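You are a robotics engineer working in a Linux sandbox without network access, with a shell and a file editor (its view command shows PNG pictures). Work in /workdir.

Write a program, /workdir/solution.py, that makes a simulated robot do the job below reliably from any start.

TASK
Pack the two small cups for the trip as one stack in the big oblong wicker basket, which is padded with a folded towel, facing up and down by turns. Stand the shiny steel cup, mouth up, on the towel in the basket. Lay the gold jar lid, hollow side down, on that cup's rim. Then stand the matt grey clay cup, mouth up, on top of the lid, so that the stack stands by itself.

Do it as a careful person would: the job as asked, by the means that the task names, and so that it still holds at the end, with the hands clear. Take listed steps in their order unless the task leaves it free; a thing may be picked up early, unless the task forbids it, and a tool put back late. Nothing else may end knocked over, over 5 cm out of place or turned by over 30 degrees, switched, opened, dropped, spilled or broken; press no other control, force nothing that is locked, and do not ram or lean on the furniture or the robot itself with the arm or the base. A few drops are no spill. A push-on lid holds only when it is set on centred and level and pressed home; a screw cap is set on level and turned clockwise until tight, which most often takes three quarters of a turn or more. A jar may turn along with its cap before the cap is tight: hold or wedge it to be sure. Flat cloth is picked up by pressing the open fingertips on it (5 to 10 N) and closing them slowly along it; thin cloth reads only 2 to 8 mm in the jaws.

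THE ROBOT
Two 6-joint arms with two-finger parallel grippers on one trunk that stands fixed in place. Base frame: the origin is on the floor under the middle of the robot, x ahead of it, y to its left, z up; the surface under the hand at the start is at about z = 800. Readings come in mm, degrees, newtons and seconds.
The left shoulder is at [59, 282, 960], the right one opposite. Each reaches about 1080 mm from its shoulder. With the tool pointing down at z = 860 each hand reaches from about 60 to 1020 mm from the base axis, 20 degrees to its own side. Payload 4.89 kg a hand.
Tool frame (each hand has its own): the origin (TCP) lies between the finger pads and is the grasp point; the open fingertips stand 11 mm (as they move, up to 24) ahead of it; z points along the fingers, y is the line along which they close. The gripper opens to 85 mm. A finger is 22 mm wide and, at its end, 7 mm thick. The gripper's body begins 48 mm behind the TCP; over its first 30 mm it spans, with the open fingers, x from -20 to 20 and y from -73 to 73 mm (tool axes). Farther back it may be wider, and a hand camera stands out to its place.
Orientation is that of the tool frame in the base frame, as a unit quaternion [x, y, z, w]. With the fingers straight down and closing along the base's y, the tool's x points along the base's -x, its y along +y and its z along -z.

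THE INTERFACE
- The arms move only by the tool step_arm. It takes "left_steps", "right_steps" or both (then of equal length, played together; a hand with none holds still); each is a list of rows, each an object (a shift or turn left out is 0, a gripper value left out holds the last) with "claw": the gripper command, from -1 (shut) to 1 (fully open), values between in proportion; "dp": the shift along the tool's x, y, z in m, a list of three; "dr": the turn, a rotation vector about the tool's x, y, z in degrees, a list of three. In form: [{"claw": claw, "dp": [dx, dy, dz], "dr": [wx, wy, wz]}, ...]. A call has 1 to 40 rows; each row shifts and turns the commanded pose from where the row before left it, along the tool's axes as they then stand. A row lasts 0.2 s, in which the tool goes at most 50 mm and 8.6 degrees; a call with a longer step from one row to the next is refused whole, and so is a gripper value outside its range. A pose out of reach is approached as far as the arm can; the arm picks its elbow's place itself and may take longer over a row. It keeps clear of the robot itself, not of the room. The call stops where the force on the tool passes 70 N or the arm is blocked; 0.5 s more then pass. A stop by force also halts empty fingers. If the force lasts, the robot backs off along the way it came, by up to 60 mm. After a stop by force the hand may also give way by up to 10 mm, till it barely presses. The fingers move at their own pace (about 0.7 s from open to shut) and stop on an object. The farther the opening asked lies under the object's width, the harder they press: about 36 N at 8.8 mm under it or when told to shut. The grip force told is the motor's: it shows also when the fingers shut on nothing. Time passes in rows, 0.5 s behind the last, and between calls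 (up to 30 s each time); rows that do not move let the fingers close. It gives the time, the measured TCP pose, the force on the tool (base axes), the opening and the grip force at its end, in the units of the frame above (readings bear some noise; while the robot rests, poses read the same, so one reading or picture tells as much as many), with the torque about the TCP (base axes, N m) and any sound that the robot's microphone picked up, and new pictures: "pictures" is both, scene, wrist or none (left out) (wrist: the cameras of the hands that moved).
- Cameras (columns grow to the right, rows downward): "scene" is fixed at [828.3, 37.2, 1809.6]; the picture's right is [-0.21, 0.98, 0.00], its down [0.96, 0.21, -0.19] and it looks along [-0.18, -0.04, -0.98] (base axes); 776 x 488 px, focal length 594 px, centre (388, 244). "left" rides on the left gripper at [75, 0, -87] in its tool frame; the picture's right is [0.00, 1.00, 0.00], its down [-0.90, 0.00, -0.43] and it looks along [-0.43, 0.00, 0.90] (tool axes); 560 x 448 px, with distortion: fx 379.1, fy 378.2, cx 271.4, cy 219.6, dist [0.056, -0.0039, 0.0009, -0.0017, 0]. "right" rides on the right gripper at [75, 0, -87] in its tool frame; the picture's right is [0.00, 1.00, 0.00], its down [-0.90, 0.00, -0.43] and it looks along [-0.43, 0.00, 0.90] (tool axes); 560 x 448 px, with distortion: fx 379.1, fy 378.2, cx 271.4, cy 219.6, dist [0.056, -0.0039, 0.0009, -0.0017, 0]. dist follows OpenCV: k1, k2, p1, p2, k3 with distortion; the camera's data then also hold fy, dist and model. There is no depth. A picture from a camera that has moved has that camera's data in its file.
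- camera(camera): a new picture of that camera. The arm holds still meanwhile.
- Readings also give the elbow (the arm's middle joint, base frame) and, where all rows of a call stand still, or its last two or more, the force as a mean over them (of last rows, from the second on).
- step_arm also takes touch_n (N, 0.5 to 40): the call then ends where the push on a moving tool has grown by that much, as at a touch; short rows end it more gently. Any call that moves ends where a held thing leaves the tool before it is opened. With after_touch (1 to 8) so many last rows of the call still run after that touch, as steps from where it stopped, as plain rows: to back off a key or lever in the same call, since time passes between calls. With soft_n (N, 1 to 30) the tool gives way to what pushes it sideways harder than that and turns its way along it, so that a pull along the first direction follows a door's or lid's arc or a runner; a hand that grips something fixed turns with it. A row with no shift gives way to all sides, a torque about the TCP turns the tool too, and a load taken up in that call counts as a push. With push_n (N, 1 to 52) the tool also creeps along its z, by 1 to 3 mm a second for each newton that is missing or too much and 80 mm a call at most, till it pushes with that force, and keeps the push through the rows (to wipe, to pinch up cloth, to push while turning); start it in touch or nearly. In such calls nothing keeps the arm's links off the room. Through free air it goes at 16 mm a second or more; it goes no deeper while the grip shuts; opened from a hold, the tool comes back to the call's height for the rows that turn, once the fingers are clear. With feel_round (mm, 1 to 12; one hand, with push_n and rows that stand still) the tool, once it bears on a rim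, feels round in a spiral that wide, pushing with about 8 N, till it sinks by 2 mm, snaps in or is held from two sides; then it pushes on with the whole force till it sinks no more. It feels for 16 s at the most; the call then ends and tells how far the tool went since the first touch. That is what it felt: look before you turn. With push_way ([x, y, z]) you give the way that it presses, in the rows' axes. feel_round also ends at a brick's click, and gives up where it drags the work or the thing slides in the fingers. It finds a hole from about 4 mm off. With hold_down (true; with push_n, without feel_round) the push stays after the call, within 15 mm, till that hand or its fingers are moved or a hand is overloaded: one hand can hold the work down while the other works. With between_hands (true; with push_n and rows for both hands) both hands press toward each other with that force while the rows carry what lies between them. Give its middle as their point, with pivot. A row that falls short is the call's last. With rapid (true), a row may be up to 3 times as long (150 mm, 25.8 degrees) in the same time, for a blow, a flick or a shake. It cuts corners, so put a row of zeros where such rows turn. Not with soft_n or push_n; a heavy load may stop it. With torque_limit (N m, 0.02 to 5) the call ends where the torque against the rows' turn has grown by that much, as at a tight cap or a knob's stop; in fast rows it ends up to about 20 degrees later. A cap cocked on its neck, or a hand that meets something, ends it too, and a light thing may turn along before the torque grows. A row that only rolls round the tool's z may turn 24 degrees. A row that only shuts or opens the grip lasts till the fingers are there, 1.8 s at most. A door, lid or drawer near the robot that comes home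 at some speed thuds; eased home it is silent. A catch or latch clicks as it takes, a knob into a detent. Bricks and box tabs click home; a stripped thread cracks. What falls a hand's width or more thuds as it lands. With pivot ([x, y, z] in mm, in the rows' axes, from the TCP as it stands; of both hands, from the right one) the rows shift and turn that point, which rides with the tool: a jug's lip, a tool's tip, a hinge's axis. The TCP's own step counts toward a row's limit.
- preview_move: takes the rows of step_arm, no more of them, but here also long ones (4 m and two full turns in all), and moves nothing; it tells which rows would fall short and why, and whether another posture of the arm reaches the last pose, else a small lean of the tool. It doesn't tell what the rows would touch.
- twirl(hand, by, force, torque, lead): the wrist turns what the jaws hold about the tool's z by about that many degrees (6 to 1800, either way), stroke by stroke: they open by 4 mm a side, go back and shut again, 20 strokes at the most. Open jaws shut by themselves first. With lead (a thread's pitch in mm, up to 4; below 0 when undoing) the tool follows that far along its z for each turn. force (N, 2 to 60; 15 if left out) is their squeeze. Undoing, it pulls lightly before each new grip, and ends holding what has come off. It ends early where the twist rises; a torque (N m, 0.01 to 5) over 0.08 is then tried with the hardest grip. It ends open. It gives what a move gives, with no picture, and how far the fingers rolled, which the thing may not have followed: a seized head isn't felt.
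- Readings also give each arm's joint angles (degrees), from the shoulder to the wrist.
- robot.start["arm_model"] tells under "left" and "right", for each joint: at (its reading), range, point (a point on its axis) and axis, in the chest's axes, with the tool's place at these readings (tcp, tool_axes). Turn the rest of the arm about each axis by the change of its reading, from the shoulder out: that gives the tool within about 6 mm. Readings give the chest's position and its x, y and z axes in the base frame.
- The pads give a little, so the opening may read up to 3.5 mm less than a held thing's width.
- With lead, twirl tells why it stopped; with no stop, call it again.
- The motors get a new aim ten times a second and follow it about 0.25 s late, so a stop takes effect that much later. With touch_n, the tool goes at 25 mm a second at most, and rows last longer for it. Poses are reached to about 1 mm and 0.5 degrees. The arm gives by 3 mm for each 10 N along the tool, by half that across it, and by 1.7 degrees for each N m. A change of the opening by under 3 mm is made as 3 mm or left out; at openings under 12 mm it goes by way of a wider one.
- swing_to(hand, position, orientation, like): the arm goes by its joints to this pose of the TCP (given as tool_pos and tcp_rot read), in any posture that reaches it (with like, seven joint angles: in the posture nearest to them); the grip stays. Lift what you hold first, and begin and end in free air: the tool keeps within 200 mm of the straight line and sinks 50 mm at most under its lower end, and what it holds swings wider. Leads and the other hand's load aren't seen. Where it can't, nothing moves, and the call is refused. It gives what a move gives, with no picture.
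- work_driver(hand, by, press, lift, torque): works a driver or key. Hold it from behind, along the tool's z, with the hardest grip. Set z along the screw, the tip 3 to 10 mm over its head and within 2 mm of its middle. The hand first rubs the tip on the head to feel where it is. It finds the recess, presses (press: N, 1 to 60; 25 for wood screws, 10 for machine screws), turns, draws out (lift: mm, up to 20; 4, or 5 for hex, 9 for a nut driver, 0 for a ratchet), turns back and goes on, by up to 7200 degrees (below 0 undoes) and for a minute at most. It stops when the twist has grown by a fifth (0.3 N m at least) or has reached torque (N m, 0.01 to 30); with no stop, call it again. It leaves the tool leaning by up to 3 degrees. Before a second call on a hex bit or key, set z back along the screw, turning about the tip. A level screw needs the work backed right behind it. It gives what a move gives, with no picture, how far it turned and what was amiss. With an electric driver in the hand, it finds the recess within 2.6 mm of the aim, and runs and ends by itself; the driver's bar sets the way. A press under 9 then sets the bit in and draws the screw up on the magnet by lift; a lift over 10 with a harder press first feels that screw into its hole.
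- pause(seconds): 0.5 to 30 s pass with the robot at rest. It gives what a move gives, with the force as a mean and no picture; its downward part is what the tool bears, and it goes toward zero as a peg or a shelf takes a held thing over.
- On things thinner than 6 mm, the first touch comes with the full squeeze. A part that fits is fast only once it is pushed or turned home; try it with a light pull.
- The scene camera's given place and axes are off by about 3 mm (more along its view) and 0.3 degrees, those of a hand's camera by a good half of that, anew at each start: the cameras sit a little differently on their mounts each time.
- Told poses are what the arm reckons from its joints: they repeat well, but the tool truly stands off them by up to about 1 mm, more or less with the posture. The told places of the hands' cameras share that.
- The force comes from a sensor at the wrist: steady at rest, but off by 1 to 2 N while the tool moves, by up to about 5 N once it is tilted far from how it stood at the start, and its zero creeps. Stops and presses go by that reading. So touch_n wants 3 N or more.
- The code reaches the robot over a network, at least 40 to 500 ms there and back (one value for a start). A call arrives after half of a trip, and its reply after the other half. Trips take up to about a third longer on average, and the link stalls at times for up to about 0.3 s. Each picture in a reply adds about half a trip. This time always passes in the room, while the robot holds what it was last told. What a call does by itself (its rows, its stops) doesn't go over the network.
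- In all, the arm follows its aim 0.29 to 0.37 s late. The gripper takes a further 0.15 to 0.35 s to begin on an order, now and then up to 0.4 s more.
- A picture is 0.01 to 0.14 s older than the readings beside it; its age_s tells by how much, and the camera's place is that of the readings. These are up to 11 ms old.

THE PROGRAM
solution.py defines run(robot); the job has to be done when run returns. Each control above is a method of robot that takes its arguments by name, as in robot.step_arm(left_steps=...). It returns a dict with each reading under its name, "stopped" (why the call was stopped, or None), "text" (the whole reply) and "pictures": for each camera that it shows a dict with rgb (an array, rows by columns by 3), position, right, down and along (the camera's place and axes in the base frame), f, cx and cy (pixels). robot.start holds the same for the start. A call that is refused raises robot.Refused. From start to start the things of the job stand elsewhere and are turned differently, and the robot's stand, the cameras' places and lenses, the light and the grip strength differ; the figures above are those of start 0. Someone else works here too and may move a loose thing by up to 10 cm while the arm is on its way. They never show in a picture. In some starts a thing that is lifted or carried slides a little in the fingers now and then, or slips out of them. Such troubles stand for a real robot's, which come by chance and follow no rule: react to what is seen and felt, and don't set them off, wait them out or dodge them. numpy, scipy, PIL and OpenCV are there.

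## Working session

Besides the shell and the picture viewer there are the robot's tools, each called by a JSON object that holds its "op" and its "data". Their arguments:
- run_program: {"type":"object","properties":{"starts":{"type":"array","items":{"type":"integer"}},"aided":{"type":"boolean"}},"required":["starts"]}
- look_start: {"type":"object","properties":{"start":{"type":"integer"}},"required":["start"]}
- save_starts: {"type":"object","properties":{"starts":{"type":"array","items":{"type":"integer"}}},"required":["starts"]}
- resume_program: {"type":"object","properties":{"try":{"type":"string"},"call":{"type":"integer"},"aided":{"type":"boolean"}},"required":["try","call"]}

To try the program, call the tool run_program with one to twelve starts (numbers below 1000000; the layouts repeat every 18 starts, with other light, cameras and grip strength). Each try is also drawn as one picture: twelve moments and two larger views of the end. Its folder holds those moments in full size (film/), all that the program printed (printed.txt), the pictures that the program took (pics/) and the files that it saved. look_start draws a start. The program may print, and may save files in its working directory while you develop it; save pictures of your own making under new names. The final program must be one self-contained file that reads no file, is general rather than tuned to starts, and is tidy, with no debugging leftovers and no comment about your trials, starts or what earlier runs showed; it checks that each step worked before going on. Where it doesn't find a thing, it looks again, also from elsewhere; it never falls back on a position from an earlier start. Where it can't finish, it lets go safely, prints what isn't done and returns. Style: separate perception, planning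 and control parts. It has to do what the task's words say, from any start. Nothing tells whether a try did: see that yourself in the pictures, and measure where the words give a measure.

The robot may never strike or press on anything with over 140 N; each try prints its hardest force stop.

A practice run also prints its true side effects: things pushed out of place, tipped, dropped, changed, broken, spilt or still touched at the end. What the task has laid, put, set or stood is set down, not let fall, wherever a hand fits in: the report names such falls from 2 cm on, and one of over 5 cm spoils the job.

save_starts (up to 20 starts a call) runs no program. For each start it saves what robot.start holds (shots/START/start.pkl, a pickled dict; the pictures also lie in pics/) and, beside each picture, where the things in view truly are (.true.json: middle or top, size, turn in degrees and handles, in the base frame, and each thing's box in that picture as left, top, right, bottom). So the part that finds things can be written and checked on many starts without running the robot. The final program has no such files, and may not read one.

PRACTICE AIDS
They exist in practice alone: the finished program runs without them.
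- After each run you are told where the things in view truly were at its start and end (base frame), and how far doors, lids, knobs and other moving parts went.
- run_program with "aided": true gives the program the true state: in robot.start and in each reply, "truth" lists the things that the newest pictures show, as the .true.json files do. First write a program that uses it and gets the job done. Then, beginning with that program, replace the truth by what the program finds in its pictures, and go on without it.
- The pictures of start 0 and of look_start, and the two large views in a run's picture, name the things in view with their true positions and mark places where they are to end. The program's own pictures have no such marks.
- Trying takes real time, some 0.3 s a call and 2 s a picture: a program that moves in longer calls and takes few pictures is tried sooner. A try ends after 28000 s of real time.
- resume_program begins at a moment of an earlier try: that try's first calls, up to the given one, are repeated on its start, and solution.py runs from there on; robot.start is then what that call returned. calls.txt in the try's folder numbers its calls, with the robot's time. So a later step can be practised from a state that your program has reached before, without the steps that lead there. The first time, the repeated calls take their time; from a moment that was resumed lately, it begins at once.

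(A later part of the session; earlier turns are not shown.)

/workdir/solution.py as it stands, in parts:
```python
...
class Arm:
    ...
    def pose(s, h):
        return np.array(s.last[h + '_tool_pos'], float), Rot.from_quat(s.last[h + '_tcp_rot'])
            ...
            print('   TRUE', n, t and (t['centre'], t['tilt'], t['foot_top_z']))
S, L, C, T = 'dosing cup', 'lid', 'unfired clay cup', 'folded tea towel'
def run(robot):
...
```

View /workdir/tmp/a.png

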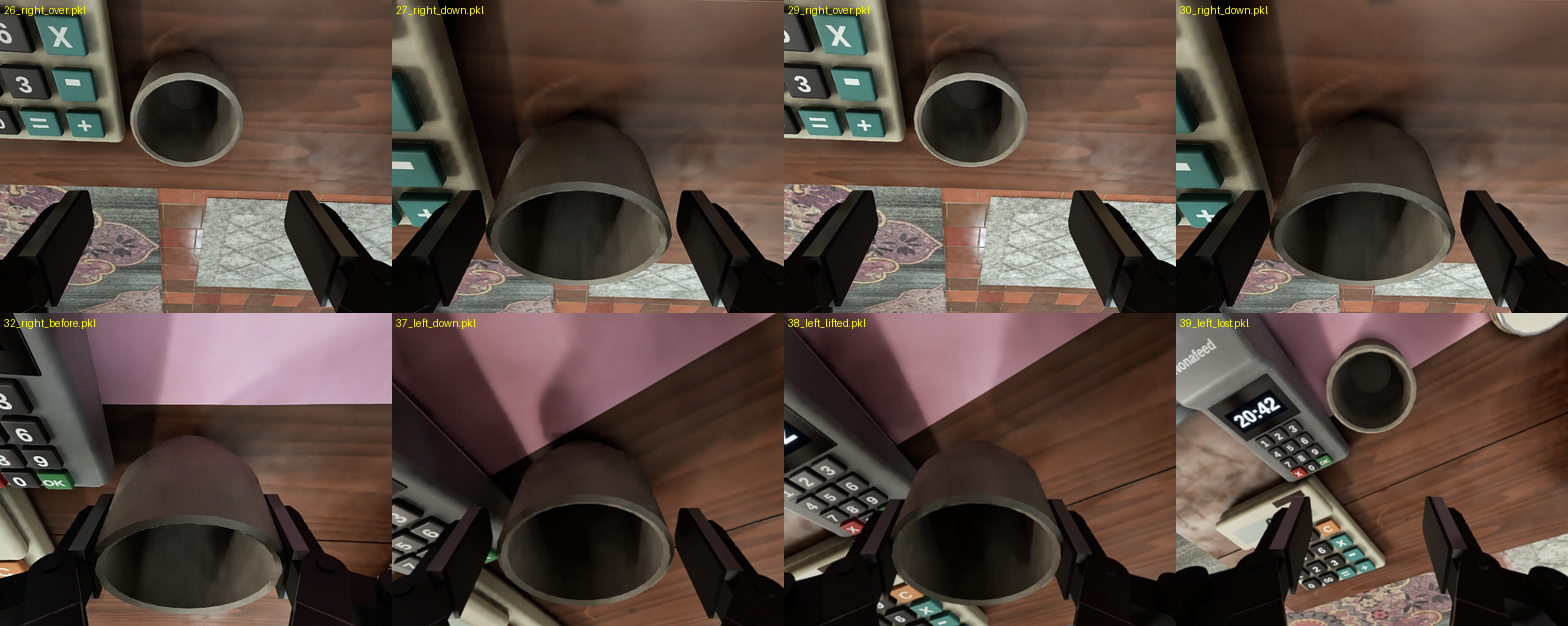

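```bash
cd /workdir; cat > dev/p0_head.py <<'EOF'
"""Stack a steel cup, a jar lid and a clay cup on the towel in the wicker basket.

Lengths are in mm and angles in degrees, in the robot's base frame.
"""
from dataclasses import dataclass, replace
from itertools import combinations, product

import cv2
import numpy as np
from scipy.optimize import least_squares
from scipy.spatial import cKDTree
from scipy.spatial.transform import Rotation

UP = np.array([0.0, 0.0, 1.0])
HANDS = ("left", "right")


@dataclass(frozen=True)
class Kind:
    """A round thing of the job."""
    name: str
    radius: float       # of its top
    foot: float         # radius of its underside
    height: float
    overlap: float      # how far the fingertips reach down past its top


STEEL = Kind("steel cup", 34.0, 29.0, 60.0, 27.0)
LID = Kind("gold lid", 30.5, 30.5, 14.0, 9.0)
CLAY = Kind("clay cup", 34.0, 21.0, 55.0, 22.0)
LAYERS = (STEEL, LID, CLAY)

TABLE_Z = 800.0
TOWEL_RISE = 25.0                       # the towel's top over the table
BASKET_HALF = np.array([180.0, 125.0])  # half length and half width at the rim
BASKET_HEIGHT = 130.0


class Setback(Exception):
    """A step did not work out; the job goes on from a fresh look."""


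def unit(v):
    return np.asarray(v, float) / np.linalg.norm(v)


def level_way(degrees):
    return np.array([np.cos(np.radians(degrees)), np.sin(np.radians(degrees)), 0.0])


def at_height(point, z):
    return np.array([point[0], point[1], z], float)


def apart(a, b):
    """Distance between two points as seen from above."""
    return float(np.hypot(a[0] - b[0], a[1] - b[1]))


@dataclass
class Thing:
    """Where a round thing is: the middle of its top, and its axis from foot to top."""
    kind: Kind
    top: np.ndarray
    axis: np.ndarray
    score: float = 1.0

    @property
    def foot(self):
        return self.top - self.kind.height * self.axis

    @property
    def middle(self):
        return self.top - self.kind.height / 2 * self.axis

    @property
    def tilt(self):
        return float(np.degrees(np.arccos(np.clip(self.axis[2], -1, 1))))

    def rings(self, count=5, around=24):
        """Points on its wall."""
        turn = np.linspace(0, 2 * np.pi, around, endpoint=False)
        a, b = across(self.axis)
        ring = np.outer(np.cos(turn), a) + np.outer(np.sin(turn), b)
        return np.vstack([self.foot + s * self.kind.height * self.axis
                          + ring * (self.kind.foot + np.sqrt(s) * (self.kind.radius - self.kind.foot))
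                          for s in np.linspace(0, 1, count)])


def across(axis):
    """Two unit vectors at right angles to the axis and to each other."""
    a = unit(np.cross([0.0, 1.0, 0.0] if abs(axis[1]) < 0.9 else [1.0, 0.0, 0.0], axis))
    return a, np.cross(axis, a)


@dataclass
class Basket:
    centre: np.ndarray
    yaw: float
    towel: np.ndarray   # middle of the towel's top

    def local(self, points):
        d = np.asarray(points, float)[..., :2] - self.centre[:2]
        return np.stack([d @ level_way(self.yaw)[:2], d @ level_way(self.yaw + 90)[:2]], -1)

    def outside(self, points):
        """How far points lie outside the rim, seen from above; negative within it."""
        over = np.abs(self.local(points)) - BASKET_HALF
        return np.linalg.norm(np.maximum(over, 0), axis=-1) + np.minimum(over.max(-1), 0)

    def walls(self):
        """Points on the rim and on the walls, which slope inward toward the floor."""
        side = np.linspace(-1, 1, 40)
        outline = np.vstack([np.c_[side, np.full(40, s)] for s in (-1, 1)]
                            + [np.c_[np.full(40, s), side] for s in (-1, 1)])
        axes = np.array([level_way(self.yaw), level_way(self.yaw + 90)])
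        rings = [(BASKET_HEIGHT, 0.0), (BASKET_HEIGHT, 14.0)]
        rings += [(z, 7 + 0.17 * (BASKET_HEIGHT - z)) for z in np.arange(10, BASKET_HEIGHT, 10)]
        return np.vstack([at_height(self.centre, TABLE_Z + z) + (outline * (BASKET_HALF - inset)) @ axes
                          for z, inset in rings])


EOF
cat > dev/p2_plan.py <<'EOF'
# ======================================================================== planning

TRAVEL_Z = TABLE_Z + BASKET_HEIGHT + 18     # the lowest point of hand and load on long ways
OPEN = 85.0


def tool_turn(heading, pitch):
    """Fingers down, closing across the heading and leaning along it by the pitch."""
    return Rotation.from_euler("yz", [180 - pitch, heading], degrees=True)


def tip_lead(opening):
    """How far the fingertips stand ahead of the TCP."""
    return float(np.interp(opening, [0, 40, 60, 72, 85], [24, 22, 19, 15.6, 11]))


def grip_point(thing, pitch):
    """The TCP's place for a grip from above on an upright thing."""
    kind = thing.kind
    lead = tip_lead(2 * kind.radius) / np.cos(np.radians(pitch))
    point = thing.top + (lead - kind.overlap) * UP
    if kind is LID:     # its edge has to meet the middle of the leaning fingertips
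        return point, -lead * np.sin(np.radians(pitch)) * 0.8
    return point, 0.0


class Reach:
    """Which poses an arm can take, and where its parts then are."""

    def __init__(self, start, hand):
        model = start["arm_model"][hand]
        joints, axes = np.array(model["point"]), np.array(model["axis"])
        normal = axes[1]

        def in_plane(v):
            return np.linalg.norm(v - (v @ normal) * normal)

        self.base = np.array(start["chest position"]) + joints[0] @ np.array(start["chest axes"])
        self.offset = float((joints[5] - joints[0]) @ normal)
        self.span = in_plane(joints[3] - joints[1]) + in_plane(joints[4] - joints[3])
        self.wrist = abs(float((joints[6] - joints[5]) @ axes[5]))
        self.tool = abs(float((np.array(model["tcp"]) - joints[5]) @ axes[6]))

    def heading(self, point):
        """The heading of the arm's plane when its last joint is over the point."""
        d = np.asarray(point)[:2] - self.base[:2]
        return float(np.degrees(np.arctan2(d[1], d[0])
                                - np.arcsin(np.clip(self.offset / np.linalg.norm(d), -1, 1))))

    def wrist_points(self, point, turn):
        along = turn.apply(UP)
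        last = point - self.tool * along
        normal = level_way(self.heading(last) + 90)
        middle = last - self.wrist * unit(np.cross(along, normal))
        return np.array([last, middle, middle - self.offset * normal])

    def spare(self, point, turn):
        """By how much the arm could still stretch in this pose."""
        return self.span - float(np.linalg.norm(self.wrist_points(point, turn)[2] - self.base))

    def within(self, point, turn, spare=15.0):
        """The point, drawn level toward the shoulder as far as needed to be reached."""
        point = np.array(point, float)
        for _ in range(12):
            lack = spare - self.spare(point, turn)
            if lack <= 0:
                break
            point -= (lack + 0.5) * level_way(self.heading(point))
        return point


def hand_spheres(opening):
    """The hand's outline as spheres (x, y, z, radius) in the tool frame."""
    half, lead = opening / 2, tip_lead(opening)
    spheres = [(x, s * (half + 4), z, 5) for s in (-1, 1) for x in (-6, 6)
               for z in (lead - 5, lead - 18, lead - 30)]
    spheres += [(0, s * (half + 12), z, 19) for s in (-1, 1) for z in (lead - 48, lead - 66, lead - 84)]
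    spheres += [(0, 0, z, 42) for z in (-90, -120, -160, -200)]
    spheres += [(75, 0, -98, 22), (-42, 0, -95, 25)]
    return np.array(spheres, float)


class Room:
    """What the hand has to keep clear of."""

    def __init__(self, basket, things):
        self.basket = basket
        self.tree = cKDTree(np.vstack([basket.walls()] + [t.rings() for t in things]))

    def clearance(self, reach, point, turn, opening=OPEN):
        spheres = hand_spheres(opening)
        centres = np.vstack([point + turn.apply(spheres[:, :3]), reach.wrist_points(point, turn)])
        radii = np.r_[spheres[:, 3], 60, 60, 60]
        gaps = self.tree.query(centres)[0] - radii
        over_table = (centres[:, 2] - radii - TABLE_Z)[radii > 19]
        return float(min(gaps.min(), over_table.min() - 10))


@dataclass
class Stance:
    """A pose of the hand at a thing, and how poor a choice it is."""
    point: np.ndarray
    heading: float
    pitch: float
    cost: float

    @property
    def turn(self):
        return tool_turn(self.heading, self.pitch)

    def backed(self, distance):
        return self.point - distance * self.turn.apply(UP)


def plan_stance(reach, room, thing, pitch, rise=70.0, avoid=()):
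    """The best heading to grip or set down a thing at this pitch, or None."""
    middle, shift = grip_point(thing, pitch)
    best = None
    for swing in range(-90, 91, 10):
        heading = reach.heading(middle) + swing
        if any(abs((heading - other + 90) % 180 - 90) < 25 for other in avoid):
            continue
        stance = Stance(middle + shift * level_way(heading), heading, pitch, 0.0)
        turn = stance.turn
        poses = [stance.point + 12 * UP, stance.backed(rise / 2), stance.backed(rise)]
        spare = min(reach.spare(p, turn) for p in poses)
        if spare < 8:
            continue
        gap = min(room.clearance(reach, p, turn) for p in [stance.point] + poses[1:])
        if gap < 3:
            continue
        stance.cost = pitch + 0.08 * abs(swing) + 1.5 * max(0, 22 - gap) + 0.6 * max(0, 30 - spare)
        if best is None or stance.cost < best.cost:
            best = stance
    return best


def plan_carry(reach, room, thing, target, max_pitch=45, avoid=()):
    """Stances for gripping a thing and for setting it down as the target, or None.

    Both have the same pitch, so that the thing stays upright.
    """
    best = None
    for pitch in range(0, max_pitch + 1, 5):
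        if best and 2 * pitch > best[0].cost + best[1].cost:
            break
        take = plan_stance(reach, room, thing, pitch, avoid=avoid)
        put = take and plan_stance(reach, room, target, pitch, max(70.0, TRAVEL_Z - target.foot[2]))
        if put and (best is None or take.cost + put.cost < best[0].cost + best[1].cost):
            best = take, put
    return best


EOF
cat > dev/p3_ctrl.py <<'EOF'
# ======================================================================== control

class Hand:
    """One arm, moved to poses in the base frame."""

    def __init__(self, robot, side):
        self.robot, self.side = robot, side
        self.reach = Reach(robot.start, side)
        self.reading = robot.start
        self.aim = self.point, self.turn    # the commanded pose, from which rows count

    @property
    def point(self):
        return np.array(self.reading[f"{self.side}_tool_pos"], float)

    @property
    def turn(self):
        return Rotation.from_quat(self.reading[f"{self.side}_tcp_rot"])

    @property
    def opening(self):
        return float(self.reading[f"{self.side}_gripper_width"])

    def _play(self, rows, **options):
        self.reading = self.robot.step_arm(**{f"{self.side}_steps": rows}, **options)
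        return self.reading["stopped"]

    def move(self, point, turn=None, pace=40.0, touch=None):
        """Go straight to a pose, `pace` mm a row. Gives why it stopped early, or None."""
        start, first = self.aim
        turn = first if turn is None else turn
        way, twist = point - start, (first.inv() * turn).as_rotvec(degrees=True)
        count = int(np.ceil(max(1, np.linalg.norm(way) / pace, np.linalg.norm(twist) / min(7, pace / 5))))
        rows = [{"dp": ((first * Rotation.from_rotvec(twist * i / count, degrees=True)).inv()
                        .apply(way / count) / 1000).tolist(), "dr": (twist / count).tolist()}
                for i in range(count)]
        options = {"touch_n": touch} if touch else {}
        stopped = None
        for i in range(0, count, 40):
            stopped = stopped or self._play(rows[i:i + 40], **options)
        if stopped or np.linalg.norm(self.point - point) > 3:
            self.aim = self.point, self.turn
            return stopped or "fell short"
        self.aim = np.array(point, float), turn
        return None

    def set_opening(self, opening):
        self._play([{"claw": 2 * opening / OPEN - 1}])
        self._play([{}])

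    def look(self):
        return View(self.robot.camera(camera=self.side)["pictures"][self.side], self.opening)


EOF
cat > dev/e6.py <<'EOF'
import pickle
NAME = {STEEL: 'dosing cup', LID: 'lid', CLAY: 'unfired clay cup'}
LOG = open('log.txt', 'w')
def log(*a): print(*a, file=LOG, flush=True)
class View:
    def __init__(s, p, o): pass
class Spy:
    def __init__(s, robot):
        s.r = robot; s.start = robot.start; s.truth = {t['name']: t for t in robot.start['truth']}; s.n = 0; s.last = robot.start; s.tag = ''
    def step_arm(s, **k):
        s.last = rep = s.r.step_arm(**k); h = 'left' if 'left_steps' in k else 'right'
        log('  ', rep['clock'], h, len(k[h + '_steps']), rep[h + '_tool_pos'], rep[h + '_gripper_width'], rep[h + '_grip_force'], rep[h + '_force'], (rep['stopped'] or '')[:60], 'HEARD' if 'heard' in rep['text'] else '')
        return rep
    def camera(s, camera):
        rep = s.r.camera(camera=camera); s.n += 1
        for t in rep['truth']: s.truth[t['name']] = t
        pickle.dump({'pic': rep['pictures'][camera], 'truth': dict(s.truth), 'seen': [t['name'] for t in rep['truth']], 'cam': camera, 'read': {k: v for k, v in s.last.items() if k.startswith(camera)}}, open(f'{s.n:03d}_{camera}_{s.tag}.pkl', 'wb'))
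        log('   LOOK', s.n, s.tag, [(t['name'][:6], t['centre'], t['tilt']) for t in rep['truth'] if t['name'] in NAME.values()])
        return rep
def run(robot):
    spy = Spy(robot); hands = {h: Hand(spy, h) for h in HANDS}; L, R = hands['left'], hands['right']
    def look(h, tag): spy.tag = tag; h.look()
    def get(k):
        t = spy.truth[NAME[k]]; return Thing(k, np.array(t['centre']) + k.height / 2 * UP, UP, t['tilt'])
    def park(h):
        sgn = 1 if h.side == 'left' else -1
        if h.point[2] < 990: h.move(h.reach.within(at_height(h.point, 1000), h.turn))
        h.move(np.array([480, 400 * sgn, 1100.]), tool_turn(0, 0))
    park(R); park(L)
    for h, sgn in ((R, -1), (L, 1)):
        for x, y, z, pitch in ((520, 230, 1100, -10), (760, 250, 1080, -10), (700, 40, 1100, -10)):
            h.move(np.array([x, y * sgn, z], float), tool_turn(0, pitch)); look(h, 'survey')
        park(h)
    tw = np.array(spy.truth['folded tea towel']['centre']); basket = Basket(tw, 90, at_height(tw, 825))
    spot = at_height(tw + [-225, -290, 0], 800)
    def carry(h, k, foot, plan_max):
        th = get(k); room = Room(basket, [get(o) for o in LAYERS if o is not k and LAYERS.index(o) > LAYERS.index(k)])
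        target = Thing(k, foot + k.height * UP, UP)
        plan = plan_carry(h.reach, room, th, target, plan_max)
        if plan is None: return None
        take, put = plan; log('PLAN', h.side, k.name, take, put)
        park(R if h is L else L)
        h.set_opening(OPEN)
        if h.point[2] < 970: h.move(h.reach.within(at_height(h.point, 975), h.turn))
        h.move(h.reach.within(at_height(take.backed(70), 975), take.turn), take.turn); look(h, 'high')
        for d in (70, 35, 0):
            st = h.move(take.backed(d), take.turn, pace=20 if d == 70 else 5, touch=None if d == 70 else 4); look(h, f'near{d}')
            if st or apart(get(k).top, th.top) > 3:
                log('!!!! MOVED', k.name, d, th.top, get(k).top, st); h.move(take.backed(70)); return False
        h.set_opening(2 * k.radius - 14)
        def go(p, t=None, tag=None, pace=25):
            st = h.move(p, t, pace=pace)
            if tag: look(h, tag); log('   in hand', np.round(h.turn.inv().apply(get(k).middle - h.point), 1), get(k).score)
            if st or h.opening < 2 * k.radius - 9:
                robot.pause(seconds=1.5); h.set_opening(OPEN); look(h, 'lost'); spy.camera('scene')
                log('!!!! LOST', h.side, k.name, 'tcp', h.point, st, spy.truth[NAME[k]]['centre'], 'tilt', spy.truth[NAME[k]]['tilt']); return False
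            return True
        lift = take.point[2] - th.foot[2]
        z = (TRAVEL_Z if basket.outside(foot) < 0 else 875) + lift
        if not go(take.point + 12 * UP, tag='lifted', pace=6): return False
        if not go(h.reach.within(at_height(take.point, z), take.turn)): return False
        if not go(h.reach.within(at_height(put.point, z), put.turn), put.turn, 'above'): return False
        if not go(put.point + 14 * UP, tag='before'): return False
        st = h.move(put.point - 15 * UP, pace=1.5, touch=3); look(h, 'touch')
        h.set_opening(OPEN); h.move(put.backed(70), pace=15); look(h, 'after')
        h.move(h.reach.within(at_height(put.backed(70), 1020), h.turn)); look(h, 'afterhigh')
        return True
    side = None
    for k in LAYERS:
        for attempt in range(7):
            if get(k).score > 12: log('!!!! TIPPED', k.name); return
            below = basket.towel if k is STEEL else get(LAYERS[LAYERS.index(k) - 1]).top + {LID: 6.5, CLAY: 3.5}[k] * level_way(70)
            ok = carry(L, k, below, 20)
            if ok: break
            if ok is None and carry(R, k, spot, 45) is None: log('!!!! NO PLAN'); return
    park(L); spy.camera('scene')
    log('!!!! END', [(spy.truth[n]['centre'], spy.truth[n]['tilt']) for n in NAME.values()])
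EOF
cat dev/p0_head.py dev/p2_plan.py dev/p3_ctrl.py dev/e6.py > solution.py
cat > tmp/t.py <<'EOF'
import sys,time; sys.path.insert(0,'/workdir')
import os; os.chdir('/workdir/tmp')
from solution import *
for s in (0,2,8,6):
    st=pickle.load(open(f'/workdir/shots/{s}/start.pkl','rb'))
    import json
    T={t['name']:t for c in ('left','right','scene') for t in json.load(open(f'/workdir/shots/{s}/pics/000_{c}.true.json'))['things']}
    r={h:Reach(st,h) for h in HANDS}
    if s==0: print({h:vars(r[h]) for h in r})
    tw=np.array(T['folded tea towel']['centre']); b=Basket(tw,90,at_height(tw,825))
    th={k:Thing(k,np.array(T[NAME[k]]['centre'])+k.height/2*UP,UP) for k in LAYERS}
    spot=at_height(tw+[-225,-290,0],800)
    for k,z in zip(LAYERS,(825,885,899)):
        room=Room(b,[th[o] for o in LAYERS if LAYERS.index(o)>LAYERS.index(k)]); t=time.time()
        f=lambda p: p and [(round(x.heading),x.pitch,round(x.cost)) for x in p]
        print(s,k.name,'L',f(plan_carry(r['left'],room,th[k],Thing(k,at_height(tw,z+k.height),UP),20)),'R',f(plan_carry(r['right'],room,th[k],Thing(k,spot+k.height*UP,UP))),'L2',f(plan_carry(r['left'],room,Thing(k,spot+k.height*UP,UP),Thing(k,at_height(tw,z+k.height),UP),20)),round(time.time()-t,2))
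EOF
python3 tmp/t.py
```

```text
{'left': {'base': array([ 60. , 419.9, 960.1]), 'offset': -133.96800000000002, 'span': np.float64(816.9893238980954), 'wrist': 99.99448, 'tool': 242.11014000000003}, 'right': {'base': array([  60. , -420.1,  960.1]), 'offset': 134.00338, 'span': np.float64(816.9366430778271), 'wrist': 100.01097000000001, 'tool': 242.10198}}
0 steel cup L [(-32, 5, 17), (-4, 5, 5)] R [(36, 0, 2), (23, 0, 0)] L2 [(-32, 0, 0), (-4, 0, 0)] 0.1
0 gold lid L [(46, 0, 6), (-4, 0, 0)] R [(50, 0, 2), (23, 0, 0)] L2 [(-32, 0, 0), (-4, 0, 0)] 0.07
0 clay cup L [(-28, 20, 24), (-4, 20, 20)] R [(10, 0, 0), (23, 0, 0)] L2 [(-32, 0, 0), (-4, 0, 0)] 0.08
2 steel cup L None R [(42, 15, 19), (16, 15, 15)] L2 [(-31, 5, 5), (-7, 5, 5)] 0.1
2 gold lid L [(26, 15, 26), (-7, 15, 15)] R [(44, 0, 2), (16, 0, 0)] L2 [(-31, 5, 5), (-7, 5, 5)] 0.15
2 clay cup L None R [(5, 5, 15), (16, 5, 5)] L2 [(-31, 5, 5), (-7, 5, 8)] 0.08
8 steel cup L None R [(39, 10, 16), (11, 10, 10)] L2 [(-34, 5, 5), (-10, 5, 9)] 0.08
8 gold lid L [(13, 20, 39), (-10, 20, 20)] R [(51, 0, 3), (11, 0, 0)] L2 [(-34, 5, 5), (-10, 5, 8)] 0.12
8 clay cup L None R [(2, 5, 9), (11, 5, 5)] L2 [(-34, 10, 10), (-10, 10, 10)] 0.1
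6 steel cup L [(-31, 15, 24), (-44, 15, 18)] R [(35, 5, 17), (21, 5, 5)] L2 [(-30, 0, 0), (-4, 0, 0)] 0.13
6 gold lid L [(48, 0, 6), (-4, 0, 0)] R [(49, 0, 2), (21, 0, 0)] L2 [(-30, 0, 0), (-4, 0, 0)] 0.08
6 clay cup L None R [(9, 0, 7), (21, 0, 0)] L2 [(-30, 0, 0), (-4, 0, 0)] 0.07
```

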